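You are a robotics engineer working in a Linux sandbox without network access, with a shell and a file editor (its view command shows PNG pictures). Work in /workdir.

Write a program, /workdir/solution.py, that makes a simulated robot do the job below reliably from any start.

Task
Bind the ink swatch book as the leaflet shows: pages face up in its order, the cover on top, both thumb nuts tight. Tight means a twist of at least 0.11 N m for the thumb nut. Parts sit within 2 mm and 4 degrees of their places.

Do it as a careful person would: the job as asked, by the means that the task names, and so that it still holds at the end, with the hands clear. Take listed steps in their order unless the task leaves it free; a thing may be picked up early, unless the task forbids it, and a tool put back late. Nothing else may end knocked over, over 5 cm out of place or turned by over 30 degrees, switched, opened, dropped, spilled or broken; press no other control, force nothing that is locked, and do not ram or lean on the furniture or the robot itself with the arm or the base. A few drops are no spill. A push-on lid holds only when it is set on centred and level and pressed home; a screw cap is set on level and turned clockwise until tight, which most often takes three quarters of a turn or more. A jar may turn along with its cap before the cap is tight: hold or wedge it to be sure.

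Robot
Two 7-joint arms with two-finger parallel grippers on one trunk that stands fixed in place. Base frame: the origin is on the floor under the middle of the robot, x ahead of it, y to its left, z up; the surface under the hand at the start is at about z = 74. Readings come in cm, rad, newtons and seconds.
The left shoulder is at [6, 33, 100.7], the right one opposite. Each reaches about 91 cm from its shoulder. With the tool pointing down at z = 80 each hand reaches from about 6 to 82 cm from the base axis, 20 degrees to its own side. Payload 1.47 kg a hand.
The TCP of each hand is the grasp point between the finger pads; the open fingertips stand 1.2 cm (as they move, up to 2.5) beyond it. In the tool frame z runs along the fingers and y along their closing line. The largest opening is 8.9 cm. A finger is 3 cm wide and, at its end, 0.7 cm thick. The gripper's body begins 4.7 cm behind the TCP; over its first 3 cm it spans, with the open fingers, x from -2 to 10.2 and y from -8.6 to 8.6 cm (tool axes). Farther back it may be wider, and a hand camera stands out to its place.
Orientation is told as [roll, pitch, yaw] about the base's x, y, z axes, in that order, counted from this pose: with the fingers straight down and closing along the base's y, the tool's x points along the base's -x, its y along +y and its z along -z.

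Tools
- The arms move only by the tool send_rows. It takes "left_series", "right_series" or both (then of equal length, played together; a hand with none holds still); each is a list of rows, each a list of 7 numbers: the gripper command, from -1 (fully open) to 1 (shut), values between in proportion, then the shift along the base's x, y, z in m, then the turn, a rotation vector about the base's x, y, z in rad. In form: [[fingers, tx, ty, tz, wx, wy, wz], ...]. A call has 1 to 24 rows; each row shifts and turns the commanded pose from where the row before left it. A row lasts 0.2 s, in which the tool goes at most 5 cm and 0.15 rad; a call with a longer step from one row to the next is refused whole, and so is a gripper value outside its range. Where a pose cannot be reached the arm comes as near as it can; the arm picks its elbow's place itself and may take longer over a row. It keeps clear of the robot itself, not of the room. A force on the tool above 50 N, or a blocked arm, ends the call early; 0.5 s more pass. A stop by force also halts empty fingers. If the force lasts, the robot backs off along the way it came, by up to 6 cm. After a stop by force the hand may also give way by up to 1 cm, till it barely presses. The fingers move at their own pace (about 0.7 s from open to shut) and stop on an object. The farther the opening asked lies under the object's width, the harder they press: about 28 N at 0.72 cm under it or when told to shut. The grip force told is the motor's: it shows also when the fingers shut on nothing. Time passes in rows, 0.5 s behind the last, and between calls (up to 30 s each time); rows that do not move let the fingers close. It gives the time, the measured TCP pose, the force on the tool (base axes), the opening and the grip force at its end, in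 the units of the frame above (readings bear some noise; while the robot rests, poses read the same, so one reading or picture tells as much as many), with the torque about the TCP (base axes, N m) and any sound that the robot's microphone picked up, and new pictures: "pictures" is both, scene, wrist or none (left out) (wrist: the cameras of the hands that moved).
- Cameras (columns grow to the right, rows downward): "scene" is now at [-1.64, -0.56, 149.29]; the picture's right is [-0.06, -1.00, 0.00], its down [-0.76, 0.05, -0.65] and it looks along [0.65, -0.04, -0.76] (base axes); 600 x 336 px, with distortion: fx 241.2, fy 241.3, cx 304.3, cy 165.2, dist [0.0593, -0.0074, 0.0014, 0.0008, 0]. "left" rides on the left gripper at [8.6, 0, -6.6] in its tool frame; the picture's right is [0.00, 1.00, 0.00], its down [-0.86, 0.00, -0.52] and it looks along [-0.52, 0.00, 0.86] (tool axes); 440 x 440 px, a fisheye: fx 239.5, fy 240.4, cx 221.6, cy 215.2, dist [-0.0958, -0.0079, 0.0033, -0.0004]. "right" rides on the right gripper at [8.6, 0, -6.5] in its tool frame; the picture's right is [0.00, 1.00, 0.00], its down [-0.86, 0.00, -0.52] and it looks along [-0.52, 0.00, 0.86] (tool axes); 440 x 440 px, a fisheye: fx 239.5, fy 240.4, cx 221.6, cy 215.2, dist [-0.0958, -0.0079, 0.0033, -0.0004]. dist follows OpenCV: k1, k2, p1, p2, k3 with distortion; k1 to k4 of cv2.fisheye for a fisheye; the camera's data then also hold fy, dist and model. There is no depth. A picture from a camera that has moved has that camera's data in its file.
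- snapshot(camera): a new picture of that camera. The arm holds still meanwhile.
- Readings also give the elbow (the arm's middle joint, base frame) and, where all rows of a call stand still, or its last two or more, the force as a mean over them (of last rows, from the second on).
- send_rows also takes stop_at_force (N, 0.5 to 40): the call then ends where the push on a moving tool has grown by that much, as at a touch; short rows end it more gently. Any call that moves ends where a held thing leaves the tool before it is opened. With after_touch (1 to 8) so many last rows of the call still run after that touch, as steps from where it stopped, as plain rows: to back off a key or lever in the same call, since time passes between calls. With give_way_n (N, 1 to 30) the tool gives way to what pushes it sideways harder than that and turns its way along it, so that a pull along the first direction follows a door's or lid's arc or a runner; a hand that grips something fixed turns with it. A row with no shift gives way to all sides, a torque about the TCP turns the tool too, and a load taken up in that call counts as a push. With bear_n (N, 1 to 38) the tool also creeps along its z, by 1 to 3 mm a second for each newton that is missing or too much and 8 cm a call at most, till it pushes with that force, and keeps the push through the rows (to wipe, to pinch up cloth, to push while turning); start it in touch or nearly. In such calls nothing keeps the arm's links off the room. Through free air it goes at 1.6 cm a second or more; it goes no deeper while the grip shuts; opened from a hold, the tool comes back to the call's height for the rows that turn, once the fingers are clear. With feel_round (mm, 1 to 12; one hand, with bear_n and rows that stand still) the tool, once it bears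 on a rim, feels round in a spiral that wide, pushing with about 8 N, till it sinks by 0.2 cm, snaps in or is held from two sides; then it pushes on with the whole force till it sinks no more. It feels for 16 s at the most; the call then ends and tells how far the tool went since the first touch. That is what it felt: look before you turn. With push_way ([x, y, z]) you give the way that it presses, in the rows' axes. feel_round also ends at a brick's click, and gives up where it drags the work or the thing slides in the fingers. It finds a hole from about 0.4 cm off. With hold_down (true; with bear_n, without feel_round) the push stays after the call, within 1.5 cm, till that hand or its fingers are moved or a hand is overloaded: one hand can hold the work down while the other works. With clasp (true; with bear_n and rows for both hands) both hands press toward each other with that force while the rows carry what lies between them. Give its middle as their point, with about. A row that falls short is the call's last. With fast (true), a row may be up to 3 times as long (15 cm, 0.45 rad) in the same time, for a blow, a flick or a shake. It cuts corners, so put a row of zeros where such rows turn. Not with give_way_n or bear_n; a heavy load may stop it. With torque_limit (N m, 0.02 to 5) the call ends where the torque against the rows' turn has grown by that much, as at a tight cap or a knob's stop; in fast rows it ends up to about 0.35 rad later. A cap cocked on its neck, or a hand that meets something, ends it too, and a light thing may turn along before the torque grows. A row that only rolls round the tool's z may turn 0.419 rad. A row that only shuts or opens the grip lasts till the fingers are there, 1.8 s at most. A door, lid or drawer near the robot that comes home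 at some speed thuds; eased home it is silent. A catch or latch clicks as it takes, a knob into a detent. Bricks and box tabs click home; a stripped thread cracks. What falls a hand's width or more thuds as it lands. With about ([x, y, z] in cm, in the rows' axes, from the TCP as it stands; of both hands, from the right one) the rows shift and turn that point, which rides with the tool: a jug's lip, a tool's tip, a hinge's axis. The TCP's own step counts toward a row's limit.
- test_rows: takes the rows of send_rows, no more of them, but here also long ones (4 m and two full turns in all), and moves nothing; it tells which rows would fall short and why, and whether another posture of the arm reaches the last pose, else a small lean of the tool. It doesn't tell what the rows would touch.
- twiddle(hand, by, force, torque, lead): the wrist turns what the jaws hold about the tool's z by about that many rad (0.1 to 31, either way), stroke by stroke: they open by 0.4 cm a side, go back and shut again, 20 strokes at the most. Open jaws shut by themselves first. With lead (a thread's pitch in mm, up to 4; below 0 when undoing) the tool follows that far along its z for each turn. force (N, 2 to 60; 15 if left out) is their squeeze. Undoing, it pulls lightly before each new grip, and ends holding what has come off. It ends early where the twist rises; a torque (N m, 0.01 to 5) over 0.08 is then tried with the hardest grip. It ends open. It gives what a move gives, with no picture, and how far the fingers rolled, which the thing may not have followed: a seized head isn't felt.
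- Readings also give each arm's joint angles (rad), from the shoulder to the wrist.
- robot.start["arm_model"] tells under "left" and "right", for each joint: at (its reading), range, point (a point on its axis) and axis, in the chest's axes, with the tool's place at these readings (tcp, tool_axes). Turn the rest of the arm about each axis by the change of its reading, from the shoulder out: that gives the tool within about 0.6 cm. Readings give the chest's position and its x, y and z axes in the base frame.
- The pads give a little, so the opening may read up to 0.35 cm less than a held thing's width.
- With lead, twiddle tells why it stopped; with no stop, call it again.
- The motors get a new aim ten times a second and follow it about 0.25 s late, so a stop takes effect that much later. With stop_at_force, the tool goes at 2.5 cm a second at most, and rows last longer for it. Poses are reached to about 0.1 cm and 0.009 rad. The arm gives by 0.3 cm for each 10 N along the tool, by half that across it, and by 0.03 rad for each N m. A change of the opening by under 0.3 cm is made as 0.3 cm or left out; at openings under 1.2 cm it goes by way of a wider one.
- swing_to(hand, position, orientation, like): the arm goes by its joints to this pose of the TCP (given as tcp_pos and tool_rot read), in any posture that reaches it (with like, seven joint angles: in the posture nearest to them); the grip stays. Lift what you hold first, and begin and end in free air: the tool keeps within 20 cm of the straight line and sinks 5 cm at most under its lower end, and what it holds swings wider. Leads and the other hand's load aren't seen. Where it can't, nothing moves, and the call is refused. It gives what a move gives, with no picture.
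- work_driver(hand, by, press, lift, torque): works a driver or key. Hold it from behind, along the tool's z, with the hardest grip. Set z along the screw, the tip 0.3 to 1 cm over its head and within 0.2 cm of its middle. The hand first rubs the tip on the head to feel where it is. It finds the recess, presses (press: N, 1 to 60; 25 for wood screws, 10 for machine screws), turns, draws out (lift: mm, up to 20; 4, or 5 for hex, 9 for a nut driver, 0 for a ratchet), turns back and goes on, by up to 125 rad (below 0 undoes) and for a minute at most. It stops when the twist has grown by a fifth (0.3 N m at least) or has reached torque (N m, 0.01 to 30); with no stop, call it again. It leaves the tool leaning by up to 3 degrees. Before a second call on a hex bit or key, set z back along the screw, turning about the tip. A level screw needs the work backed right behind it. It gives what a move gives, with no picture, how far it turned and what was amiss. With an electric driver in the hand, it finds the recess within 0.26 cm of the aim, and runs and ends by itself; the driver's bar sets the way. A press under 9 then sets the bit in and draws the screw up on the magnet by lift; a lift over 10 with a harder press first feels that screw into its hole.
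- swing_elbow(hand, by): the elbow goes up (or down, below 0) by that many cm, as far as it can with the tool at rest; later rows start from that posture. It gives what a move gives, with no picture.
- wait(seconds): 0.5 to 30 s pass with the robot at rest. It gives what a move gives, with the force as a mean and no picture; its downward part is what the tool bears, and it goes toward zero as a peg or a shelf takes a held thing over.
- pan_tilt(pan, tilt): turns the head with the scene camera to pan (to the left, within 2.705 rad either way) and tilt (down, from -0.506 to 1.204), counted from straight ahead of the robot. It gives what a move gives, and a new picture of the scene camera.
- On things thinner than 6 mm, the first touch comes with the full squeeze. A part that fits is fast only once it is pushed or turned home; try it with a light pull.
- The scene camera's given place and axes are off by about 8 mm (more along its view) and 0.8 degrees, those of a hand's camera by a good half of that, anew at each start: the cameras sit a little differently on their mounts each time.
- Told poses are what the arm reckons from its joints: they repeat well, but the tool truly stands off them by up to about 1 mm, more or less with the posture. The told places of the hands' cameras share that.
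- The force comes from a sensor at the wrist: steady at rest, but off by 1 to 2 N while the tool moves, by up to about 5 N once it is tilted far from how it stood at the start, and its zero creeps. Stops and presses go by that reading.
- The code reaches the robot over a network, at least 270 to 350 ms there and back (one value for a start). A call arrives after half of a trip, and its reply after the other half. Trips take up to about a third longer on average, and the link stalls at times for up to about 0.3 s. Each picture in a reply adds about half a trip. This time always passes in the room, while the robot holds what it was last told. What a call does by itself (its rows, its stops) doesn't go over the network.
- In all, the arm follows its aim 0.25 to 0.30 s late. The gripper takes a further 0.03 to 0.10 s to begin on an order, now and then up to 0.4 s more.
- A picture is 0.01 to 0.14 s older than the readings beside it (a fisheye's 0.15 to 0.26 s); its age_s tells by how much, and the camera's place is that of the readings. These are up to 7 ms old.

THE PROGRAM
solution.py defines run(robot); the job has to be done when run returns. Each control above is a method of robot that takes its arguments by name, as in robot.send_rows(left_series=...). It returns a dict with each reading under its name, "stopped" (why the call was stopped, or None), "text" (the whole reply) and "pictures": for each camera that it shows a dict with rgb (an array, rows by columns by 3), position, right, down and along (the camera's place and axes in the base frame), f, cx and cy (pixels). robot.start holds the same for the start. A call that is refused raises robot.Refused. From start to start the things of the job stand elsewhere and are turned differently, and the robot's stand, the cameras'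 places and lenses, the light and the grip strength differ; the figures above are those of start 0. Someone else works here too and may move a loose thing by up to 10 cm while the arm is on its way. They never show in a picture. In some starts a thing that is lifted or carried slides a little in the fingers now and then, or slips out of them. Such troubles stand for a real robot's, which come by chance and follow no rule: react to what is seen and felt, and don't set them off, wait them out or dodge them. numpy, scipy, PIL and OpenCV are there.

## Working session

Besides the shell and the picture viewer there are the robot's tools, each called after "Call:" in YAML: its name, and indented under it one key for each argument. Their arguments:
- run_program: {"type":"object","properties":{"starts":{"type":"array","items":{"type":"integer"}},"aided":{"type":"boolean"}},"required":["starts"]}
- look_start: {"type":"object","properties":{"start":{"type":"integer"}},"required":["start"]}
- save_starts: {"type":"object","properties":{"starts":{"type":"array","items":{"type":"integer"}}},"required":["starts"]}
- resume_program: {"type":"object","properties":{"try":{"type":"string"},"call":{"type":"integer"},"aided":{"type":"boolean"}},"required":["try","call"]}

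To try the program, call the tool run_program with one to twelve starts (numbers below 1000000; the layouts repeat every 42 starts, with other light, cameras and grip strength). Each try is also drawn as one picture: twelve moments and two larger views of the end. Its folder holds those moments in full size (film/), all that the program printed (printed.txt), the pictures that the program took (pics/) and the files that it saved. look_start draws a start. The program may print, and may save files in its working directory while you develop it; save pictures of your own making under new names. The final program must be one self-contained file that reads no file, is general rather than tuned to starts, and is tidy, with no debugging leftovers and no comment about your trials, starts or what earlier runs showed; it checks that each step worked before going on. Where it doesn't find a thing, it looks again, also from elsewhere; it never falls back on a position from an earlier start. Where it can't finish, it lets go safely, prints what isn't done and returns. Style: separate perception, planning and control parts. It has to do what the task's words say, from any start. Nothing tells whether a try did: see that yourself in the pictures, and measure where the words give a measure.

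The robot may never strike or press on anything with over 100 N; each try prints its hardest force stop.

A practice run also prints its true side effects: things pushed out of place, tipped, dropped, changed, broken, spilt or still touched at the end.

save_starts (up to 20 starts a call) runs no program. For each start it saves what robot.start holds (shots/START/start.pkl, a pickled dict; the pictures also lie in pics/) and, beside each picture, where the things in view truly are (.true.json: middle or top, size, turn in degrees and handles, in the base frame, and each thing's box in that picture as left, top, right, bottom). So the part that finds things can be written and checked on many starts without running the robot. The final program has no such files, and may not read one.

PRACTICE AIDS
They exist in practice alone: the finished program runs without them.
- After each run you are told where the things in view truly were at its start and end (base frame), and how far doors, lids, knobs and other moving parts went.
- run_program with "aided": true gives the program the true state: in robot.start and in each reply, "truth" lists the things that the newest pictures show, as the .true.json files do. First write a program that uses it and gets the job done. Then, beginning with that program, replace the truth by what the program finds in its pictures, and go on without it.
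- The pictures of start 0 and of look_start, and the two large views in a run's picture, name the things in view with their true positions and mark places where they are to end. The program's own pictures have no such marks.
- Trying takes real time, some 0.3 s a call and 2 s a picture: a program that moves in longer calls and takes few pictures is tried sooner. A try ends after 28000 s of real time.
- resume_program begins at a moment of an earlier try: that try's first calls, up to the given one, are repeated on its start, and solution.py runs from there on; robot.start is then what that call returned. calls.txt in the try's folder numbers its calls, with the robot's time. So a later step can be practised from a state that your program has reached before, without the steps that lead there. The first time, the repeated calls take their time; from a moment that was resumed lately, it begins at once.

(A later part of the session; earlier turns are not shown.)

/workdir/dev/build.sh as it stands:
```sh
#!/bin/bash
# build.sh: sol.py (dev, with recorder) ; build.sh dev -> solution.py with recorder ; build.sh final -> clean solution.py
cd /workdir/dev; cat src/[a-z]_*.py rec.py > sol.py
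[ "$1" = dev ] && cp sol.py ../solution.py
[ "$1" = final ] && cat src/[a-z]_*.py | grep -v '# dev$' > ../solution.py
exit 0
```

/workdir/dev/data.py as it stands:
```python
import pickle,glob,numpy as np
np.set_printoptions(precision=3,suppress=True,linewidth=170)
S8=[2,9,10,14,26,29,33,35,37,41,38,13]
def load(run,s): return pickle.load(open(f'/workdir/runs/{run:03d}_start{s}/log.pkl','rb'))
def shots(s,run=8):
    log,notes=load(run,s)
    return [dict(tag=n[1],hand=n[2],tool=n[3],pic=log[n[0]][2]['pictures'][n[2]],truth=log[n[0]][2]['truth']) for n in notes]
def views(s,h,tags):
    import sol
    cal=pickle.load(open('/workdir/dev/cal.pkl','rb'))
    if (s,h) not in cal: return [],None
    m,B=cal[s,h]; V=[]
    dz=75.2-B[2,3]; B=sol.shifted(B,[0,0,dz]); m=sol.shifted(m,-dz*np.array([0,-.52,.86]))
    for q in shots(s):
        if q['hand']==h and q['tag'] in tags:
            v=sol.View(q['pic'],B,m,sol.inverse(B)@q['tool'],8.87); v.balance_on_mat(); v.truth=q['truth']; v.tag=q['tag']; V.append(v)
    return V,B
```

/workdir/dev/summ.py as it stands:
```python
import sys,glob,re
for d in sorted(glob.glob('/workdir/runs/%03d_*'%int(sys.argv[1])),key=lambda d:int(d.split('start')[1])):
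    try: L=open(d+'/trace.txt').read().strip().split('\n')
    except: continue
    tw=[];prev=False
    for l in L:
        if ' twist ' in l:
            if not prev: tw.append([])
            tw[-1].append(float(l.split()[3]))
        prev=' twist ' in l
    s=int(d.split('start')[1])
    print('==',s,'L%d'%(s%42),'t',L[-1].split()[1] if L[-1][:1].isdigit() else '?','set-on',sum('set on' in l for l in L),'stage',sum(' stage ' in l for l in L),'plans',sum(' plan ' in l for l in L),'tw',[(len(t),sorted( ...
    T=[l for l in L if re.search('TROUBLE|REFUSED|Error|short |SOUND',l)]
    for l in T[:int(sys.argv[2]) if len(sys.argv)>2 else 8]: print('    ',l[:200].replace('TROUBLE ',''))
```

View /workdir/v.png

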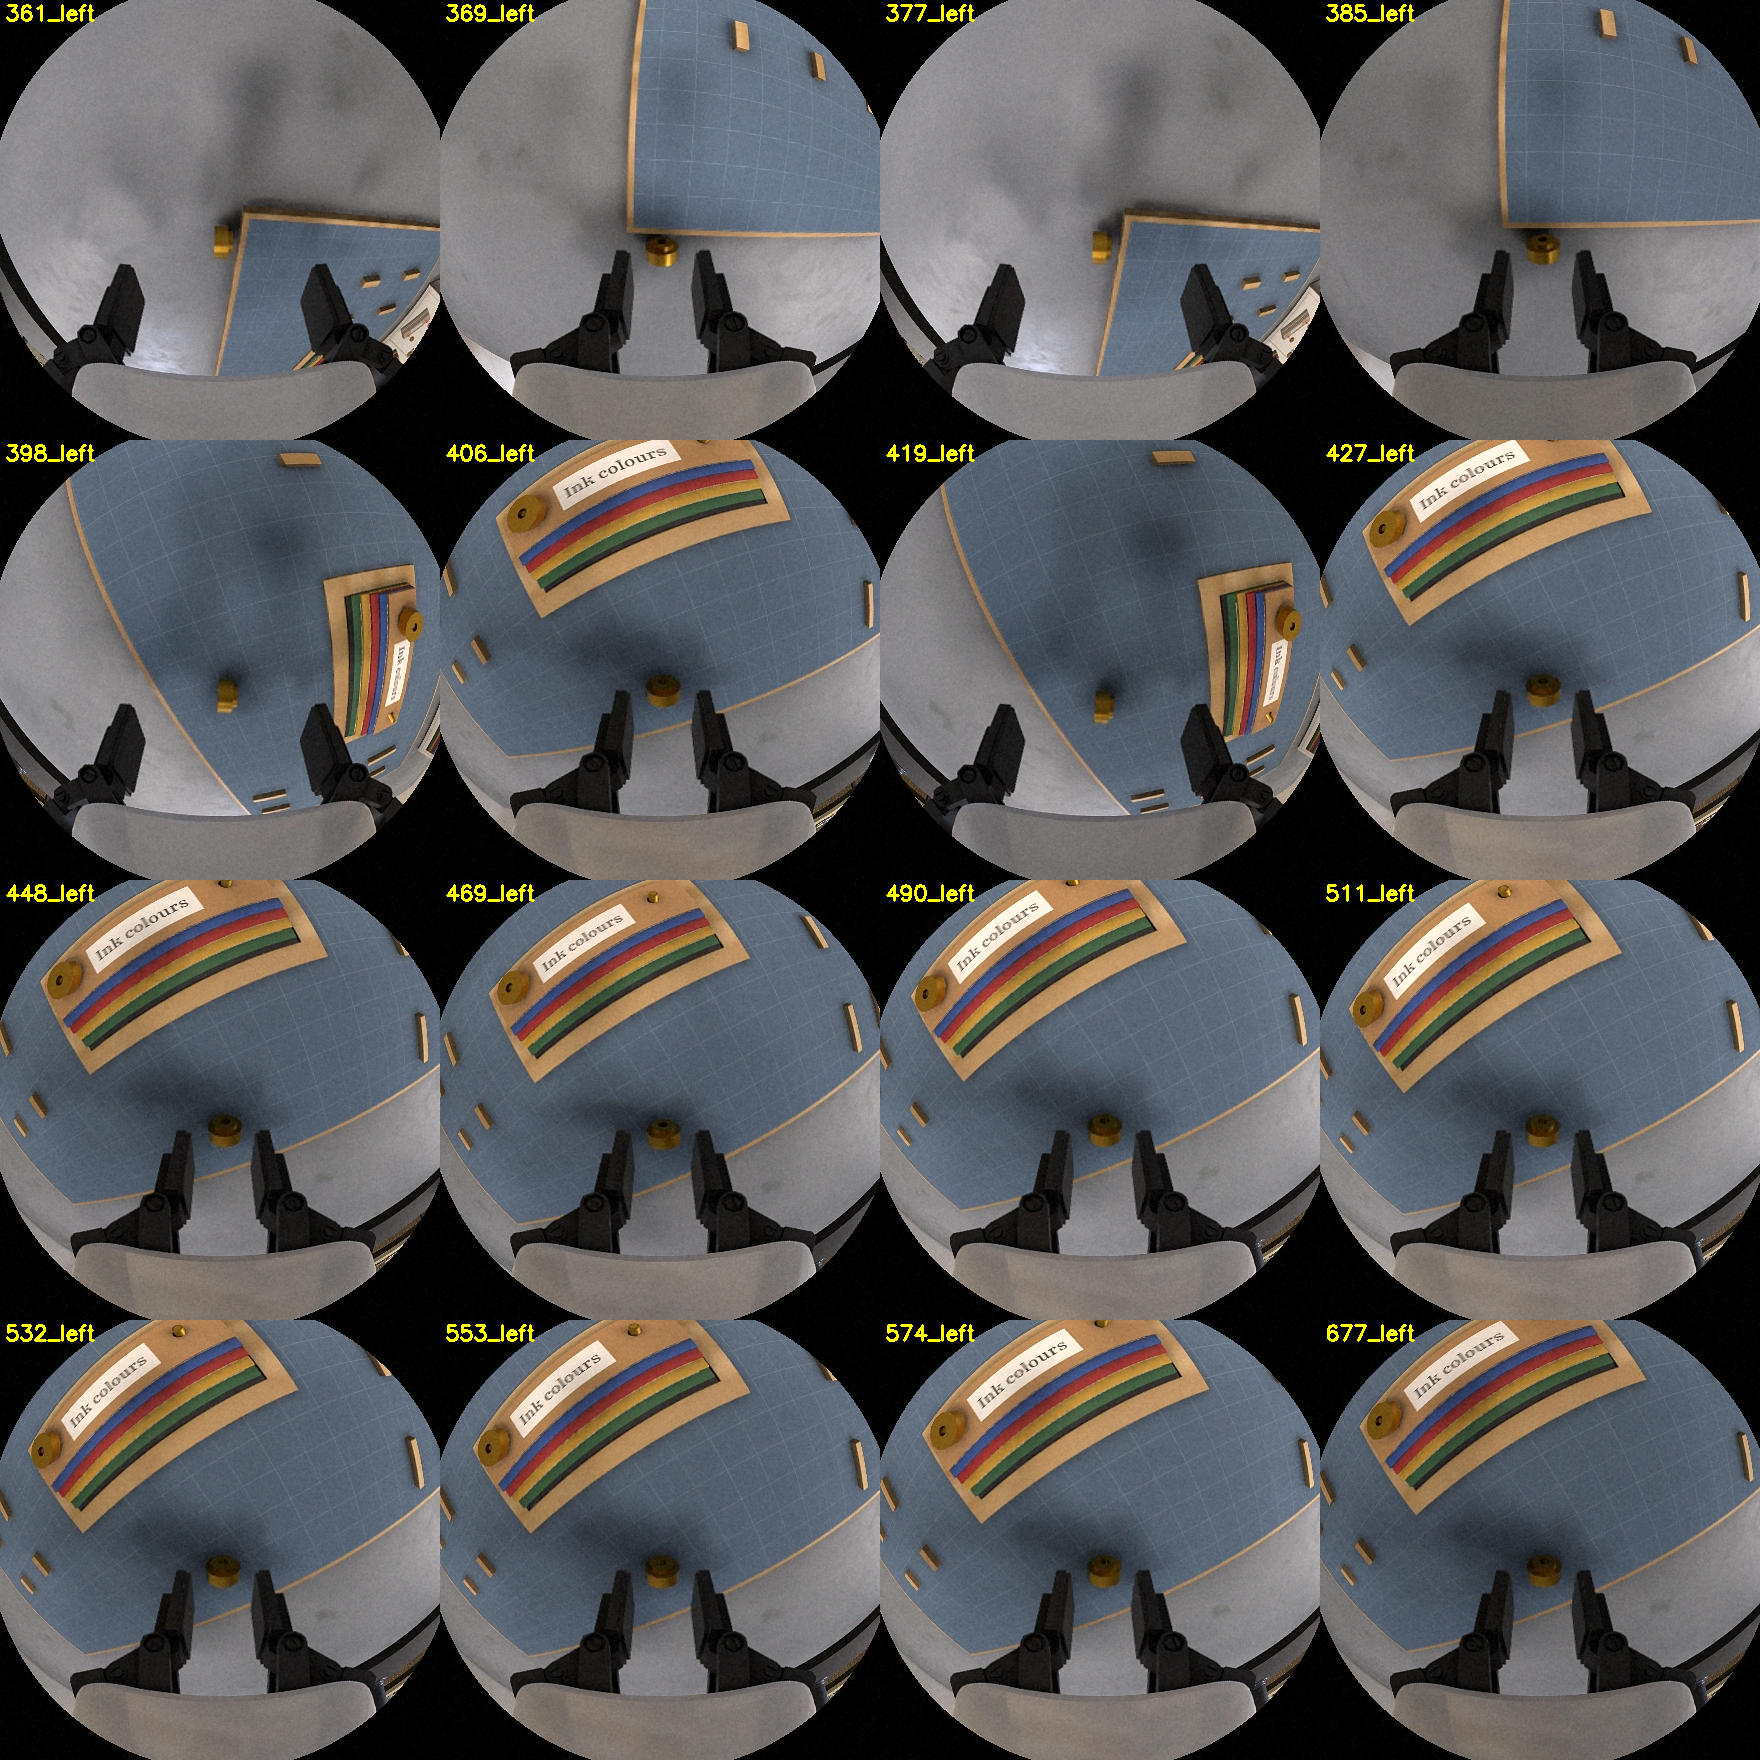

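```bash
cd /workdir/dev; ./build.sh dev; cat t12.py mkexp.py rec.py
```

```text
import sys
from data import *
log,notes=load(int(sys.argv[1]),int(sys.argv[2]))
h=sys.argv[5]
for i in range(int(sys.argv[3]),int(sys.argv[4])):
    n,kw,o=log[i]
    rows=kw.get(h+'_series')
    T=o.get('truth') or []
    print(i,n,len(rows) if rows else '', 'rot %.2f'%sum(r[6] for r in rows) if rows else '', o.get(h+'_tcp_pos'),o.get(h+'_tool_rot'),'F',o.get(h+'_ft_force'),'M',o.get(h+'_wrist_torque'),o.get(h+'_opening'),(o.get('stopped') or '')[30:50])
    if n=='snapshot' or len(sys.argv)>6: print('     ',[(t['name'][:9],t['centre'],t['yaw'],t['tilt']) for t in T if t['name'] in('thumb nut','binding plate','swatch book cover')])
# mkexp.py RUN START CALL expfile : builds solution.py that restores the state and runs exp(bench)
import sys,pickle,base64
run,s,call,f=sys.argv[1:]
st=open(f'/workdir/runs/{int(run):03d}_start{s}/state{call}.pkl','rb').read()
src=open('/workdir/dev/sol.py').read()+f'''
import base64
def _run(robot):
    st=_pk.loads(base64.b64decode({base64.b64encode(st)!r}))
    bench=Bench(robot); L=bench.layout
    for n,a in bench.arms.items(): a.__dict__.update(st['arms'][n]); a.track_aim(); a.grip=a.opening
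    bench.at_work=st['at_work']; L.leaflet=st['leaflet']; L.nuts=st['nuts']; L.capped=st['capped']; L.bound=PAGES+[COVER]
    L.risers={{s:st['risers'][s.name] for s in L.bound if s.name in st['risers']}}
    exp(bench)
'''+open(f).read()
open('/workdir/solution.py','w').write(src)


# ---- development only: recording proxy
import pickle as _pk, traceback as _tb
np.set_printoptions(precision=3, suppress=True, linewidth=250, legacy='1.25')
CAP = 1700
class _Rec:
    def __init__(s, robot):
        s._r = robot; s.start = robot.start; s.Refused = robot.Refused; s.log = [('start', {}, robot.start)]; s.notes = []; s.t = 0
    def __getattr__(s, name):
        def call(**kw):
            try: o = getattr(s._r, name)(**kw)
            except s.Refused as e:
                s.log.append((name, kw, {'refused': str(e)})); trace('REFUSED', e); raise
            s.t = o.get('time_s', s.t)
            s.log.append((name, kw, o))
            if 'heard' in o['text'] or 'sound' in o['text']: trace('SOUND', [l for l in o['text'].split('\n') if 'heard' in l or 'sound' in l])
            if s.t > CAP: raise SystemExit
            return o
        return call
    def note(s, *a): s.notes.append((len(s.log) - 1,) + a)
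    def save(s): _pk.dump((s.log, s.notes), open('log.pkl', 'wb'))
_R = None
def trace(*a):
    if _R is None: return
    with open('trace.txt', 'a') as f:
        print(len(_R.log) - 1, '%.0f' % _R.t, *[round(float(v), 3) if isinstance(v, float) else str(v).replace('array', '') for v in a], file=f)
def checkpoint(bench):
    L = bench.layout
    trace('CHECKPOINT')
    _pk.dump(dict(call=len(_R.log) - 1, arms={n: dict(board=a.board, mount=a.mount, grip=a.grip, aim=a.aim) for n, a in bench.arms.items()}, at_work=bench.at_work, leaflet=L.leaflet, nuts=L.nuts, capped=L.capped, risers={s.name: p for s, p in L.risers.items()}), open('state%d.pkl' % (len(_R.log) - 1), 'wb'))
_run = run
def run(robot):
    global _R
    _R = _Rec(robot)
    try: _run(_R)
    except BaseException: trace(_tb.format_exc()[-700:]); print('EXC')
    finally: _R.save()
```

Call:
run_program:
  starts: [331,335,336,337,338,339,340,341,342,343,344,373]
  aided: true

```text
start 331: the program ran to its end; ended at 1325 s after 633 calls; force stops 0; side effects: none; picture: runs/037_start331/film.png
truly, at the start (base frame, cm): green swatch page middle [72.1, -7.5, 75.8], turned -90.0 degrees; gold swatch page middle [56.9, -7.5, 75.8], turned -90.0 degrees; red swatch page middle [72.7, 28.5, 75.8], turned -90.0 degrees; blue swatch page middle [65.0, -7.5, 75.8], turned -90.0 degrees; swatch book cover middle [65.3, 28.5, 75.8], turned -90.0 degrees; thumb nut middle [66.6, 39.1, 74.5], turned -113.0 degrees; thumb nut middle [51.5, 35.3, 75.0], turned 94.0 degrees; binding board middle [66.5, 10.5, 74.8], turned -90.0 degrees; binding plate middle [68.4, 10.5, 76.1], turned -90.0 degrees
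truly, at the end (base frame, cm): green swatch page middle [68.6, 10.5, 75.3], turned -91.0 degrees; gold swatch page middle [68.8, 10.5, 75.5], turned -90.0 degrees; red swatch page middle [69.2, 10.5, 75.8], turned -91.0 degrees; blue swatch page middle [69.5, 10.5, 76.0], turned -91.0 degrees; swatch book cover middle [69.7, 10.5, 76.2], turned -91.0 degrees; thumb nut middle [70.0, 15.1, 76.9], turned 177.0 degrees; thumb nut middle [57.8, 8.8, 76.0], turned -123.0 degrees; binding board middle [66.5, 10.5, 74.8], turned -90.0 degrees; binding plate middle [68.4, 10.6, 76.1], turned -91.0 degrees
Stopped, as a part has slipped from the fingers. Not done: the right nut is not tight.

start 335: the program ran to its end; ended at 1188 s after 556 calls; force stops 0; side effects: none; picture: runs/037_start335/film.png
truly, at the start (base frame, cm): green swatch page middle [77.1, -27.5, 75.8], turned -90.0 degrees; gold swatch page middle [61.9, -27.5, 75.8], turned -90.0 degrees; red swatch page middle [77.7, 8.5, 75.8], turned -90.0 degrees; blue swatch page middle [70.0, -27.5, 75.8], turned -90.0 degrees; swatch book cover middle [70.3, 8.5, 75.8], turned -90.0 degrees; thumb nut middle [67.8, -4.3, 75.4], turned -78.0 degrees; thumb nut middle [59.6, -1.2, 75.4], turned -13.0 degrees; binding board middle [71.5, -9.5, 74.8], turned -90.0 degrees; binding plate middle [73.5, -9.5, 76.1], turned -90.0 degrees
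truly, at the end (base frame, cm): green swatch page middle [73.6, -9.5, 75.3], turned -90.0 degrees; gold swatch page middle [73.9, -9.5, 75.6], turned -90.0 degrees; red swatch page middle [74.2, -9.5, 75.8], turned -90.0 degrees; blue swatch page middle [74.5, -9.5, 76.0], turned -90.0 degrees; swatch book cover middle [74.8, -9.4, 76.3], turned -90.0 degrees; thumb nut middle [67.8, -4.3, 75.4], turned -78.0 degrees; thumb nut middle [62.4, 1.5, 75.4], turned -15.0 degrees; binding board middle [71.5, -9.5, 74.8], turned -90.0 degrees; binding plate middle [73.4, -9.5, 76.1], turned -90.0 degrees
Stopped, as it would not go. Not done: the left nut is not tight; the right nut is not tight.

start 336: the program ran to its end; ended at 717 s after 382 calls; force stops 0; side effects: none; picture: runs/037_start336/film.png
truly, at the start (base frame, cm): green swatch page middle [67.1, -22.5, 75.8], turned -90.0 degrees; gold swatch page middle [51.9, -22.5, 75.8], turned -90.0 degrees; red swatch page middle [67.7, 13.5, 75.8], turned -90.0 degrees; blue swatch page middle [60.0, -22.5, 75.8], turned -90.0 degrees; swatch book cover middle [60.3, 13.5, 75.8], turned -90.0 degrees; thumb nut middle [51.5, 2.6, 75.4], turned -101.0 degrees; thumb nut middle [50.4, -11.3, 75.4], turned 143.0 degrees; binding board middle [61.5, -4.5, 74.8], turned -90.0 degrees; binding plate middle [63.5, -4.5, 76.1], turned -90.0 degrees
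truly, at the end (base frame, cm): green swatch page middle [63.6, -4.4, 75.3], turned -91.0 degrees; gold swatch page middle [63.9, -4.4, 75.5], turned -90.0 degrees; red swatch page middle [64.2, -4.5, 75.8], turned -90.0 degrees; blue swatch page middle [64.5, -4.5, 76.0], turned -90.0 degrees; swatch book cover middle [64.8, -4.5, 76.3], turned -90.0 degrees; thumb nut middle [65.0, 0.2, 76.9], turned -140.0 degrees; thumb nut middle [65.0, -9.0, 76.9], turned 87.0 degrees; binding board middle [61.5, -4.5, 74.8], turned -90.0 degrees; binding plate middle [63.5, -4.4, 76.1], turned -91.0 degrees

start 337: the program ran to its end; ended at 1702 s after 785 calls; force stops 0; side effects: none; picture: runs/037_start337/film.png
truly, at the start (base frame, cm): green swatch page middle [72.1, -12.5, 75.8], turned -90.0 degrees; gold swatch page middle [56.9, -12.5, 75.8], turned -90.0 degrees; red swatch page middle [72.7, 23.5, 75.8], turned -90.0 degrees; blue swatch page middle [65.0, -12.5, 75.8], turned -90.0 degrees; swatch book cover middle [65.3, 23.5, 75.8], turned -90.0 degrees; thumb nut middle [54.0, 21.9, 75.4], turned -45.0 degrees; thumb nut middle [55.0, 7.7, 75.4], turned 77.0 degrees; binding board middle [66.5, 5.5, 74.8], turned -90.0 degrees; binding plate middle [68.4, 5.5, 76.1], turned -90.0 degrees
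truly, at the end (base frame, cm): green swatch page middle [68.6, 5.6, 75.3], turned -91.0 degrees; gold swatch page middle [68.9, 5.5, 75.5], turned -91.0 degrees; red swatch page middle [69.2, 5.5, 75.8], turned -91.0 degrees; blue swatch page middle [69.4, 5.6, 76.0], turned -90.0 degrees; swatch book cover middle [69.7, 5.5, 76.2], turned -91.0 degrees; thumb nut middle [65.2, 11.4, 75.9], turned -61.0 degrees; thumb nut middle [70.0, 10.1, 76.9], turned 82.0 degrees; binding plate middle [68.4, 5.6, 76.1], turned -90.0 degrees; binding board middle [66.5, 5.5, 74.8], turned -90.0 degrees; swatch book leaflet middle [93.1, -0.7, 87.3], turned -92.0 degrees
EXC

start 338: the program ran to its end; ended at 809 s after 414 calls; force stops 0; side effects: none; picture: runs/037_start338/film.png
truly, at the start (base frame, cm): green swatch page middle [67.1, -17.5, 75.8], turned -90.0 degrees; gold swatch page middle [51.9, -17.5, 75.8], turned -90.0 degrees; red swatch page middle [67.7, 18.5, 75.8], turned -90.0 degrees; blue swatch page middle [60.0, -17.5, 75.8], turned -90.0 degrees; swatch book cover middle [60.3, 18.5, 75.8], turned -90.0 degrees; thumb nut middle [49.6, 19.1, 75.4], turned 166.0 degrees; thumb nut middle [46.6, 8.1, 75.0], turned -92.0 degrees; binding board middle [61.5, 0.5, 74.8], turned -90.0 degrees; binding plate middle [63.4, 0.5, 76.1], turned -90.0 degrees
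truly, at the end (base frame, cm): green swatch page middle [63.6, 0.6, 75.3], turned -90.0 degrees; gold swatch page middle [63.9, 0.6, 75.5], turned -90.0 degrees; red swatch page middle [64.2, 0.5, 75.8], turned -91.0 degrees; blue swatch page middle [64.5, 0.5, 76.0], turned -91.0 degrees; swatch book cover middle [64.8, 0.5, 76.2], turned -91.0 degrees; thumb nut middle [65.0, 5.1, 76.9], turned 97.0 degrees; thumb nut middle [65.0, -4.1, 76.9], turned -121.0 degrees

start 339: the program ran to its end; ended at 909 s after 433 calls; force stops 0; side effects: none; picture: runs/037_start339/film.png
truly, at the start (base frame, cm): green swatch page middle [72.1, -22.5, 75.8], turned -90.0 degrees; gold swatch page middle [56.9, -22.5, 75.8], turned -90.0 degrees; red swatch page middle [72.7, 13.5, 75.8], turned -90.0 degrees; blue swatch page middle [65.0, -22.5, 75.8], turned -90.0 degrees; swatch book cover middle [65.3, 13.5, 75.8], turned -90.0 degrees; thumb nut middle [55.2, 7.0, 75.4], turned 89.0 degrees; thumb nut middle [54.5, 12.4, 75.4], turned 159.0 degrees; binding board middle [66.5, -4.5, 74.8], turned -90.0 degrees; binding plate middle [68.5, -4.5, 76.1], turned -90.0 degrees
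truly, at the end (base frame, cm): green swatch page middle [68.6, -4.4, 75.3], turned -90.0 degrees; gold swatch page middle [68.8, -4.4, 75.5], turned -90.0 degrees; red swatch page middle [69.2, -4.4, 75.8], turned -90.0 degrees; blue swatch page middle [69.4, -4.4, 76.0], turned -90.0 degrees; swatch book cover middle [69.7, -4.4, 76.2], turned -90.0 degrees; thumb nut middle [70.0, -9.1, 76.9], turned 13.0 degrees; thumb nut middle [70.0, 0.1, 76.9], turned 100.0 degrees

start 340: the program ran to its end; ended at 724 s after 373 calls; force stops 0; side effects: none; picture: runs/037_start340/film.png
truly, at the start (base frame, cm): green swatch page middle [72.1, -17.5, 75.8], turned -90.0 degrees; gold swatch page middle [56.9, -17.5, 75.8], turned -90.0 degrees; red swatch page middle [72.7, 18.5, 75.8], turned -90.0 degrees; blue swatch page middle [65.0, -17.5, 75.8], turned -90.0 degrees; swatch book cover middle [65.3, 18.5, 75.8], turned -90.0 degrees; thumb nut middle [60.7, 6.4, 75.4], turned 39.0 degrees; thumb nut middle [55.4, -1.7, 75.4], turned 87.0 degrees; binding board middle [66.5, 0.5, 74.8], turned -90.0 degrees
truly, at the end (base frame, cm): green swatch page middle [68.6, 0.6, 75.3], turned -90.0 degrees; gold swatch page middle [68.9, 0.6, 75.5], turned -90.0 degrees; red swatch page middle [69.2, 0.6, 75.8], turned -90.0 degrees; blue swatch page middle [69.4, 0.6, 76.0], turned -91.0 degrees; swatch book cover middle [69.7, 0.5, 76.2], turned -91.0 degrees; thumb nut middle [70.0, 5.2, 76.9], turned -23.0 degrees; thumb nut middle [70.0, -4.0, 76.9], turned 34.0 degrees

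start 341: the program ran to its end; ended at 765 s after 400 calls; force stops 0; side effects: none; picture: runs/037_start341/film.png
truly, at the start (base frame, cm): green swatch page middle [72.1, -17.5, 75.8], turned -90.0 degrees; gold swatch page middle [56.9, -17.5, 75.8], turned -90.0 degrees; red swatch page middle [72.7, 18.5, 75.8], turned -90.0 degrees; blue swatch page middle [65.0, -17.5, 75.8], turned -90.0 degrees; swatch book cover middle [65.3, 18.5, 75.8], turned -90.0 degrees; thumb nut middle [58.6, 12.6, 75.4], turned 35.0 degrees; thumb nut middle [59.4, 27.3, 75.4], turned 145.0 degrees; binding board middle [66.5, 0.5, 74.8], turned -90.0 degrees
truly, at the end (base frame, cm): green swatch page middle [68.6, 0.5, 75.3], turned -90.0 degrees; gold swatch page middle [68.8, 0.5, 75.5], turned -90.0 degrees; red swatch page middle [69.1, 0.5, 75.8], turned -91.0 degrees; blue swatch page middle [69.5, 0.5, 76.0], turned -91.0 degrees; swatch book cover middle [69.8, 0.4, 76.2], turned -90.0 degrees; thumb nut middle [69.9, -4.1, 76.9], turned -30.0 degrees; thumb nut middle [70.0, 5.1, 76.9], turned 82.0 degrees

start 342: the program ran to its end; ended at 795 s after 421 calls; force stops 0; side effects: none; picture: runs/037_start342/film.png
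truly, at the start (base frame, cm): green swatch page middle [67.1, -12.5, 75.8], turned -90.0 degrees; gold swatch page middle [51.9, -12.5, 75.8], turned -90.0 degrees; red swatch page middle [67.7, 23.5, 75.8], turned -90.0 degrees; blue swatch page middle [60.0, -12.5, 75.8], turned -90.0 degrees; swatch book cover middle [60.3, 23.5, 75.8], turned -90.0 degrees; thumb nut middle [54.0, 32.1, 75.4], turned 139.0 degrees; thumb nut middle [48.4, 3.9, 75.4], turned -74.0 degrees; binding board middle [61.5, 5.5, 74.8], turned -90.0 degrees; binding plate middle [63.5, 5.5, 76.1], turned -90.0 degrees
truly, at the end (base frame, cm): green swatch page middle [63.6, 5.5, 75.3], turned -91.0 degrees; gold swatch page middle [63.9, 5.5, 75.5], turned -91.0 degrees; red swatch page middle [64.2, 5.5, 75.8], turned -91.0 degrees; blue swatch page middle [64.5, 5.5, 76.0], turned -91.0 degrees; swatch book cover middle [64.8, 5.5, 76.3], turned -91.0 degrees; thumb nut middle [65.0, 10.1, 76.9], turned 67.0 degrees; thumb nut middle [65.0, 0.9, 76.9], turned -106.0 degrees; binding board middle [61.5, 5.5, 74.8], turned -90.0 degrees; binding plate middle [63.5, 5.5, 76.1], turned -91.0 degrees

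start 343: the program ran to its end; ended at 780 s after 393 calls; force stops 0; side effects: none; picture: runs/037_start343/film.png
truly, at the start (base frame, cm): green swatch page middle [67.1, -27.5, 75.8], turned -90.0 degrees; gold swatch page middle [51.9, -27.5, 75.8], turned -90.0 degrees; red swatch page middle [67.7, 8.5, 75.8], turned -90.0 degrees; blue swatch page middle [60.0, -27.5, 75.8], turned -90.0 degrees; swatch book cover middle [60.3, 8.5, 75.8], turned -90.0 degrees; thumb nut middle [50.1, 6.8, 75.4], turned -94.0 degrees; thumb nut middle [45.6, -7.8, 74.5], turned 161.0 degrees; binding board middle [61.5, -9.5, 74.8], turned -90.0 degrees; binding plate middle [63.5, -9.5, 76.1], turned -90.0 degrees
truly, at the end (base frame, cm): green swatch page middle [63.6, -9.4, 75.3], turned -90.0 degrees; gold swatch page middle [63.9, -9.4, 75.5], turned -91.0 degrees; red swatch page middle [64.2, -9.4, 75.8], turned -91.0 degrees; blue swatch page middle [64.5, -9.4, 76.0], turned -91.0 degrees; swatch book cover middle [64.8, -9.4, 76.3], turned -91.0 degrees; thumb nut middle [65.0, -4.9, 76.9], turned -160.0 degrees; thumb nut middle [64.9, -14.1, 76.9], turned 26.0 degrees; binding board middle [61.5, -9.5, 74.8], turned -90.0 degrees; binding plate middle [63.4, -9.5, 76.1], turned -91.0 degrees

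start 344: the program ran to its end; ended at 844 s after 440 calls; force stops 0; side effects: none; picture: runs/037_start344/film.png
truly, at the start (base frame, cm): green swatch page middle [67.1, -22.5, 75.8], turned -90.0 degrees; gold swatch page middle [51.9, -22.5, 75.8], turned -90.0 degrees; red swatch page middle [67.7, 13.5, 75.8], turned -90.0 degrees; blue swatch page middle [60.0, -22.5, 75.8], turned -90.0 degrees; swatch book cover middle [60.3, 13.5, 75.8], turned -90.0 degrees; thumb nut middle [56.5, -11.3, 75.4], turned -54.0 degrees; thumb nut middle [57.9, 23.8, 74.5], turned 165.0 degrees; binding board middle [61.5, -4.5, 74.8], turned -90.0 degrees; binding plate middle [63.5, -4.5, 76.1], turned -90.0 degrees
truly, at the end (base frame, cm): green swatch page middle [63.7, -4.5, 75.3], turned -90.0 degrees; gold swatch page middle [63.9, -4.5, 75.5], turned -91.0 degrees; red swatch page middle [64.2, -4.5, 75.8], turned -91.0 degrees; blue swatch page middle [64.5, -4.5, 76.0], turned -91.0 degrees; swatch book cover middle [64.8, -4.5, 76.2], turned -91.0 degrees; thumb nut middle [65.0, -9.1, 76.9], turned -93.0 degrees; thumb nut middle [65.1, 0.1, 76.9], turned 81.0 degrees; binding board middle [61.5, -4.5, 74.8], turned -90.0 degrees

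start 373: the program ran to its end; ended at 1329 s after 638 calls; force stops 0; side effects: none; picture: runs/037_start373/film.png
truly, at the start (base frame, cm): green swatch page middle [72.1, -7.5, 75.8], turned -90.0 degrees; gold swatch page middle [56.9, -7.5, 75.8], turned -90.0 degrees; red swatch page middle [72.7, 28.5, 75.8], turned -90.0 degrees; blue swatch page middle [65.0, -7.5, 75.8], turned -90.0 degrees; swatch book cover middle [65.3, 28.5, 75.8], turned -90.0 degrees; thumb nut middle [66.6, 39.1, 74.5], turned -113.0 degrees; thumb nut middle [51.5, 35.3, 75.0], turned 94.0 degrees; binding board middle [66.5, 10.5, 74.8], turned -90.0 degrees; binding plate middle [68.4, 10.5, 76.1], turned -90.0 degrees
truly, at the end (base frame, cm): green swatch page middle [68.6, 10.5, 75.3], turned -91.0 degrees; gold swatch page middle [68.9, 10.5, 75.5], turned -90.0 degrees; red swatch page middle [69.2, 10.4, 75.8], turned -90.0 degrees; blue swatch page middle [69.4, 10.4, 76.0], turned -91.0 degrees; swatch book cover middle [69.8, 10.4, 76.3], turned -90.0 degrees; thumb nut middle [70.0, 15.1, 76.9], turned 179.0 degrees; thumb nut middle [57.9, 14.0, 75.9], turned -119.0 degrees; binding board middle [66.5, 10.5, 74.8], turned -90.0 degrees; binding plate middle [68.4, 10.5, 76.1], turned -91.0 degrees
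Stopped, as it would not go. Not done: the right nut is not tight.
```

```bash
cd /workdir/dev; python3 summ.py 37 6; for s in 331 373; do echo; echo "#### $s"; awk '/CHECKPOINT/{f=1} f' ../runs/037_start$s/trace.txt | grep -v -E " twist |take left 2.05 .* 1[0-9]\." | tail -n +8 | head -50 | cut -c1-220; done
```

```text
== 331 L37 t 1305 set-on 1 stage 17 plans 5 tw [(28, [0.18, 0.23])] Stopped, as a part has slipped from the fingers. Not done: the right nut is not tight.
     330 662 a part has slipped from the fingers
     607 1269 a part has slipped from the fingers
== 335 L41 t 1166 set-on 0 stage 16 plans 6 tw [] Stopped, as it would not go. Not done: the left nut is not tight; the right nut is not tight.
== 336 L0 t 712 set-on 2 stage 0 plans 5 tw [(4, [0.22, 0.22]), (28, [0.2, 0.23])] 
== 337 L1 t ? set-on 1 stage 0 plans 5 tw [(28, [0.19, 0.22])] EXC
     201 391 a part has slipped from the fingers
     220 430 a part has slipped from the fingers
     237 467 a nut is not where it was seen
     254 512 a nut is not where it was seen
     399 801 a nut is not where it was seen
     434 883 a nut is not where it was seen
== 338 L2 t 802 set-on 2 stage 1 plans 5 tw [(26, [0.21, 0.25]), (17, [0.21, 0.21])] 
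== 339 L3 t 903 set-on 2 stage 0 plans 5 tw [(7, [0.27, 0.3]), (6, [0.21, 0.24])] 
== 340 L4 t 718 set-on 2 stage 0 plans 5 tw [(15, [0.21, 0.21]), (15, [0.21, 0.21])] 
== 341 L5 t 758 set-on 2 stage 0 plans 5 tw [(28, [0.2, 0.22]), (28, [0.2, 0.23])] 
== 342 L6 t 788 set-on 2 stage 0 plans 5 tw [(28, [0.15, 0.16]), (28, [0.15, 0.16])] 
     172 326 a part has slipped from the fingers
     199 387 the nut has slipped
== 343 L7 t 774 set-on 2 stage 0 plans 5 tw [(28, [0.2, 0.21]), (17, [0.21, 0.24])] 
== 344 L8 t 838 set-on 2 stage 1 plans 6 tw [(28, [0.2, 0.22]), (28, [0.18, 0.19])] 
     76 166 a part has slipped from the fingers
== 373 L37 t 1310 set-on 1 stage 17 plans 5 tw [(28, [0.19, 0.21])] Stopped, as it would not go. Not done: the right nut is not tight.

#### 331
224 458 track_nut [-0.032 -0.02   0.   ] 0.37 0.99586755
226 463 borne [1.61  4.552 2.364] [-1.4  1.2  4.2]
226 463 set on [] [1.61  4.552 2.364] [-1.4  1.2  4.2]
230 469 track_nut [0.    0.    0.008] 0.455 0.976713
276 570 stopped left  the torque grew by the amount a s now the measured one [1.522 4.554 4.172] [ 0.6 -0.4  1.1]
282 581 take left 2.05 2.08 27.5 [ 0.1 -0.2  0.6]
283 584 stopped left the torque grew by the amount as s now the measured one [1.532 4.644 4.152] [-1.   0.8  1.4]
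315 623 track_nut [0.    0.    0.054] 0.369 0.9796524
322 641 nut [-16.99   24.819  -0.113] [-0.991 -0.058 -0.117]
322 641 stage left [ 0.149  0.009 -0.989] 0.006 [0.    0.    2.299] 0.0 [-11.      3.      3.148]
326 652 track_nut [-0.161  0.017 -0.155] 0.047 0.93288815
328 657 take left 2.05 2.05 21.3 [-0.2  0.2  1.1]
330 662 stopped left the held thing left the tool; th s now the measured one [-11.051   3.104   5.809] [-0.3  0.6  1.1]
330 662 TROUBLE a part has slipped from the fingers
340 682 nut [-12.875   9.203   0.825] [-0.942  0.328 -0.07 ]
340 682 stage left [-0.  0. -1.] -0.074 [0.    0.    1.899] 0.0 [-11.      3.      2.747]
344 693 track_nut [-0.215  0.099 -0.293] 0.055 0.9390111
346 698 take left 2.05 2.05 21.6 [-0.3  0.2  1.3]
350 706 stopped left the force on the tool changed by  along as the tool got [-10.958   3.027   2.689] [-0.2  0.1  1.5]
360 727 nut [-10.927   3.036   0.778] [-0.869  0.485 -0.096]
360 727 stage left [-0.  0. -1.] -0.148 [-0.     0.     1.899] 0.0 [-11.      3.      2.745]
364 737 track_nut [-0.238  0.128 -0.314] 0.048 0.939383
366 742 take left 2.05 2.05 21.4 [-0.1  0.3  1.8]
380 771 nut [-11.05    3.019   0.762] [-0.867  0.489 -0.095]
380 771 stage left [-0.  0. -1.] -0.152 [-0.     0.     1.899] 0.0 [-11.      3.      2.745]
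384 781 track_nut [-0.244  0.121 -0.291] 0.046 0.9391676
386 786 take left 2.05 2.05 22.4 [-0.3 -0.1  1.4]
400 814 nut [-10.577   3.702   0.816] [-0.862  0.497 -0.1  ]
400 814 stage left [-0.  0. -1.] -0.176 [-0.    -0.     1.899] 0.0 [-11.      3.      2.745]
404 825 track_nut [-0.238  0.155 -0.306] 0.038 0.94115794
406 830 take left 2.05 2.05 21.8 [-0.5  0.   1.2]
420 859 nut [-10.962   3.156   0.82 ] [-0.853  0.513 -0.097]
420 859 stage left [-0.  0. -1.] -0.183 [0.    0.    1.899] 0.0 [-11.      3.      2.745]
424 869 track_nut [-0.196  0.11  -0.251] 0.046 0.940009
426 874 take left 2.05 2.05 21.6 [-0.5  0.1  1.1]
440 903 nut [-11.169   2.726   0.807] [-0.854  0.51  -0.106]
440 903 stage left [-0.  0. -1.] -0.171 [0.    0.    1.899] 0.0 [-11.      3.      2.745]
444 913 track_nut [-0.261  0.151 -0.33 ] 0.042 0.9409592
446 919 take left 2.05 2.08 21.6 [-0.3 -0.1  1.2]
460 947 nut [-10.753   3.416   0.825] [-0.861  0.5   -0.098]
460 947 stage left [-0.  0. -1.] -0.173 [0.    0.    1.899] 0.0 [-11.      3.      2.745]
464 958 track_nut [-0.272  0.159 -0.326] 0.036 0.939995
466 963 take left 2.05 2.01 22.2 [-0.4  0.2  1. ]
480 991 nut [-11.062   2.919   0.799] [-0.862  0.498 -0.096]
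480 991 stage left [-0.  0. -1.] -0.161 [0.    0.    1.899] 0.0 [-11.      3.      2.745]
484 1002 track_nut [-0.22   0.14  -0.288] 0.044 0.9394906
486 1007 take left 2.05 2.08 24.8 [-0.7  0.4  0.7]
500 1036 nut [-11.394   2.389   0.811] [-0.853  0.511 -0.107]
500 1036 stage left [ 0.128 -0.077 -0.989] -0.166 [ 0.    -0.     1.899] 0.0 [-11.      2.      2.748]
504 1045 track_nut [-0.239  0.148 -0.394] 0.042 0.935134

#### 373
220 452 take left 2.05 2.05 21.7 [-0.1  0.1 -0.1]
224 458 track_nut [-0.014 -0.047  0.   ] 0.37 0.9956365
226 462 borne [1.639 4.611 2.31 ] [0.  0.2 3.9]
226 462 set on [] [1.639 4.611 2.31 ] [0.  0.2 3.9]
230 469 track_nut [0.    0.    0.024] 0.115 0.9669349
276 574 stopped left  the torque grew by the amount a s now the measured one [1.567 4.592 4.179] [-1.3  1.4  0. ]
282 585 take left 2.05 2.08 27.8 [-0.2  0.9 -0.1]
283 587 stopped left the torque grew by the amount as s now the measured one [1.557 4.602 4.219] [0.  0.6 0.3]
315 624 track_nut [ 0.     0.    -0.001] 0.331 0.98402774
322 642 nut [-16.93   24.877  -0.126] [-0.994 -0.037 -0.1  ]
322 642 stage left [ 0.149  0.006 -0.989] -0.01 [ 0.    -0.     2.299] 0.0 [-11.      3.      3.148]
326 652 track_nut [-0.167  0.005 -0.248] 0.043 0.9344773
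328 656 take left 2.05 2.05 22.3 [-0.4  0.1 -0.2]
342 686 nut [-11.108   3.049   0.809] [-0.906  0.408 -0.11 ]
342 686 stage left [-0.  0. -1.] -0.057 [0.    0.    1.899] 0.0 [-11.      3.      2.744]
346 696 track_nut [-0.323  0.154 -0.414] 0.056 0.9326294
348 701 take left 2.05 2.08 22.1 [-0.1  0.4 -0.2]
362 730 nut [-10.882   3.208   0.785] [-0.897  0.43  -0.107]
362 730 stage left [-0.  0. -1.] -0.084 [-0.     0.     1.899] 0.0 [-11.      3.      2.745]
366 740 track_nut [-0.274  0.13  -0.377] 0.042 0.9348204
368 745 take left 2.05 2.08 22.1 [-0.4  0.3  0. ]
382 773 nut [-11.189   2.613   0.768] [-0.875  0.47  -0.111]
382 773 stage left [-0.  0. -1.] -0.118 [0.    0.    1.899] 0.0 [-11.      3.      2.744]
386 784 track_nut [-0.31   0.146 -0.437] 0.042 0.93382823
388 789 take left 2.05 2.05 22.1 [-0.4  0.7 -0.1]
402 817 nut [-10.823   3.268   0.786] [-0.875  0.471 -0.11 ]
402 817 stage left [-0.  0. -1.] -0.133 [-0.     0.     1.899] 0.0 [-11.      3.      2.744]
406 828 track_nut [-0.356  0.176 -0.497] 0.044 0.93570626
408 833 take left 2.05 2.08 22.1 [-0.6  0.4  0.1]
422 861 nut [-10.88    3.134   0.806] [-0.873  0.477 -0.104]
422 861 stage left [-0.  0. -1.] -0.137 [ 0.    -0.     1.899] 0.0 [-11.      3.      2.745]
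426 871 track_nut [-0.31   0.173 -0.454] 0.042 0.9363636
428 877 take left 2.05 2.08 22.2 [-0.5  0.2  0.2]
442 905 nut [-11.019   3.012   0.777] [-0.871  0.481 -0.106]
442 905 stage left [-0.  0. -1.] -0.138 [-0.     0.     1.899] 0.0 [-11.      3.      2.745]
446 915 track_nut [-0.319  0.173 -0.455] 0.04 0.9341208
448 920 take left 2.05 2.08 21.4 [-0.1 -0.1  0. ]
462 948 nut [-10.979   3.076   0.805] [-0.874  0.475 -0.105]
462 948 stage left [-0.  0. -1.] -0.133 [0.    0.    1.899] 0.0 [-11.      3.      2.745]
466 959 track_nut [-0.286  0.137 -0.371] 0.038 0.9366307
468 964 take left 2.05 2.08 22.0 [-0.5  0.4 -0.2]
482 993 nut [-11.311   2.338   0.783] [-0.873  0.475 -0.111]
482 993 stage left [-0.  0. -1.] -0.118 [0.    0.    1.899] 0.0 [-11.      2.      2.744]
486 1003 track_nut [-0.317  0.154 -0.402] 0.038 0.93616974
488 1008 take left 2.05 2.05 21.9 [-0.2  0.4  0. ]
502 1036 nut [-10.995   2.011   0.725] [-0.864  0.492 -0.107]
502 1036 stage left [-0.  0. -1.] -0.134 [0.    0.    1.899] 0.0 [-11.      2.      2.745]
506 1046 track_nut [-0.314  0.154 -0.384] 0.042 0.93673366
508 1052 take left 2.05 2.05 22.3 [-0.2  0.1 -0.3]
522 1080 nut [-10.673   2.475   0.752] [-0.867  0.488 -0.103]
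```

```bash
cd /workdir/dev; for s in 335 ; do echo; echo "#### $s"; awk '/CHECKPOINT/{f=1} f' ../runs/037_start$s/trace.txt | head -16 | cut -c1-220; done; echo "### 337";  grep -v -E " twist | take | sighting | track_nut" ../runs/037_start337/trace.txt | awk '/CHECKPOINT/{f=1} f' | cut -c1-200 | head -70
```

```text
#### 335
216 436 CHECKPOINT
223 454 nut [-13.811   8.355   0.474] [ 0.007 -0.014  1.   ]
223 454 stage right [ 0. -0. -1.] 1.562 [ 0.    -0.     2.099] 0.0 [-11.     11.      2.599]
227 464 track_nut [ 0.043 -0.028  0.   ] 0.051 0.9243956
229 470 take right 2.05 2.04 27.5 [0.3 0.2 0.3]
244 504 nut [-11.014  10.898   0.496] [-0.003  0.012  1.   ]
244 504 stage left [-0. -0. -1.] 1.559 [0.    0.    2.099] 0.0 [-11.     11.      2.599]
249 518 track_nut [-0.052 -0.091  0.   ] 0.069 0.96174556
251 524 take left 2.05 2.04 28.4 [0.  0.2 0.1]
265 550 nut [-11.052  10.982   0.489] [0.003 0.017 1.   ]
265 550 stage left [-0. -0. -1.] 1.558 [0.    0.    2.099] 0.0 [-11.     11.      2.599]
270 564 track_nut [-0.035 -0.079  0.   ] 0.065 0.96226156
272 569 take left 2.05 2.04 27.2 [0.2 0.3 0.4]
286 595 nut [-10.965  11.014   0.501] [0.022 0.014 1.   ]
286 595 stage left [-0. -0. -1.] 1.557 [0.    0.    2.099] 0.0 [-11.     11.      2.599]
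291 611 track_nut [-0.055 -0.084  0.   ] 0.07 0.9630278
### 337
185 352 CHECKPOINT
192 370 nut [-14.428  16.434   0.553] [ 0.026 -0.021  0.999]
201 391 stopped left the held thing left the tool; th s now the measured one [-2.256  7.575  5.871] [ 0.2 -0.2  0.5]
201 391 TROUBLE a part has slipped from the fingers
211 408 nut [-7.684 11.567  0.52 ] [ 0.009 -0.023  1.   ]
220 430 stopped left the held thing left the tool; th s now the measured one [1.529 4.51  5.692] [-0.1 -0.1  0.5]
220 430 TROUBLE a part has slipped from the fingers
237 467 TROUBLE a nut is not where it was seen
254 512 TROUBLE a nut is not where it was seen
262 534 nut [-13.216  -6.097   0.492] [-0.001  0.04   0.999]
276 566 borne [1.644 4.559 2.226] [-1.7  1.4  4.4]
276 566 set on [] [1.644 4.559 2.226] [-1.7  1.4  4.4]
326 676 stopped left  the torque grew by the amount a s now the measured one [1.541 4.57  4.112] [-1.2  0.9  0.2]
333 688 stopped left the torque grew by the amount as s now the measured one [1.541 4.61  4.202] [-0.4  0.5 -0.5]
373 735 survey left {} [([-2.545,  5.595,  0.   ])]
382 752 survey right {} [([-2.545,  5.595,  0.   ])]
399 801 TROUBLE a nut is not where it was seen
408 816 survey left {} [([-2.537,  5.541,  0.   ])]
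417 833 survey right {} [([-2.537,  5.541,  0.   ])]
434 883 TROUBLE a nut is not where it was seen
443 898 survey left {} [([-2.565,  5.591,  0.   ])]
452 914 survey right {} [([-2.565,  5.591,  0.   ])]
469 965 TROUBLE a nut is not where it was seen
478 980 survey left {} [([-3.256,  6.178,  0.   ])]
487 997 survey right {} [([-3.256,  6.178,  0.   ])]
504 1046 TROUBLE a nut is not where it was seen
513 1062 survey left {} [([-2.553,  5.544,  0.   ])]
522 1078 survey right {} [([-2.553,  5.544,  0.   ])]
539 1128 TROUBLE a nut is not where it was seen
548 1143 survey left {} [([-2.413,  5.567,  0.   ])]
557 1160 survey right {} [([-2.413,  5.567,  0.   ])]
574 1209 TROUBLE a nut is not where it was seen
583 1224 survey left {} [([-3.228,  6.125,  0.   ])]
592 1241 survey right {} [([-3.228,  6.125,  0.   ])]
609 1290 TROUBLE a nut is not where it was seen
618 1306 survey left {} [([-3.313,  6.138,  0.   ])]
627 1322 survey right {} [([-3.313,  6.138,  0.   ])]
644 1372 TROUBLE a nut is not where it was seen
653 1388 survey left {} [([-3.271,  6.113,  0.   ])]
662 1406 survey right {} [([-3.271,  6.113,  0.   ])]
679 1454 TROUBLE a nut is not where it was seen
688 1470 survey left {} [([-2.606,  5.519,  0.   ])]
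697 1488 survey right {} [([-2.606,  5.519,  0.   ])]
714 1536 TROUBLE a nut is not where it was seen
723 1552 survey left {} [([-2.575,  5.659,  0.   ])]
732 1569 survey right {} [([-2.575,  5.659,  0.   ])]
749 1618 TROUBLE a nut is not where it was seen
758 1634 survey left {} [([-3.265,  6.137,  0.   ])]
767 1650 survey right {} [([-3.265,  6.137,  0.   ])]
784 1700 TROUBLE a nut is not where it was seen
785 1702 get, 4 * Z)], pace=1)
    ~~~~~~~~~~^^^^^^^^^^^^^^^^^^^^^^^^^^^^^^^^^^^^^^
  File "solution.py", line 1045, in follow
    return self.send(steps, **options)
           ~~~~~~~~~^^^^^^^^^^^^^^^^^^
  File "solution.py", line 1030, in send
    self.call("send_rows", **{f"{self.name}_series": rows[first:first + 24]}, **options)
    ~~~~~~~~~^^^^^^^^^^^^^^^^^^^^^^^^^^^^^^^^^^^^^^^^^^^^^^^^^^^^^^^^^^^^^^^^^^^^^^^^^^^
  File "solution.py", line 1020, in call
    self.reading = getattr(self.robot, control)(**arguments)
                   ~~~~~~~~~~~~~~~~~~~~~~~~~~~~^^^^^^^^^^^^^
  File "solution.py", line 1673, in call
    if s.t > CAP: raise SystemExit
                  ^^^^^^^^^^^^^^^^
SystemExit
```

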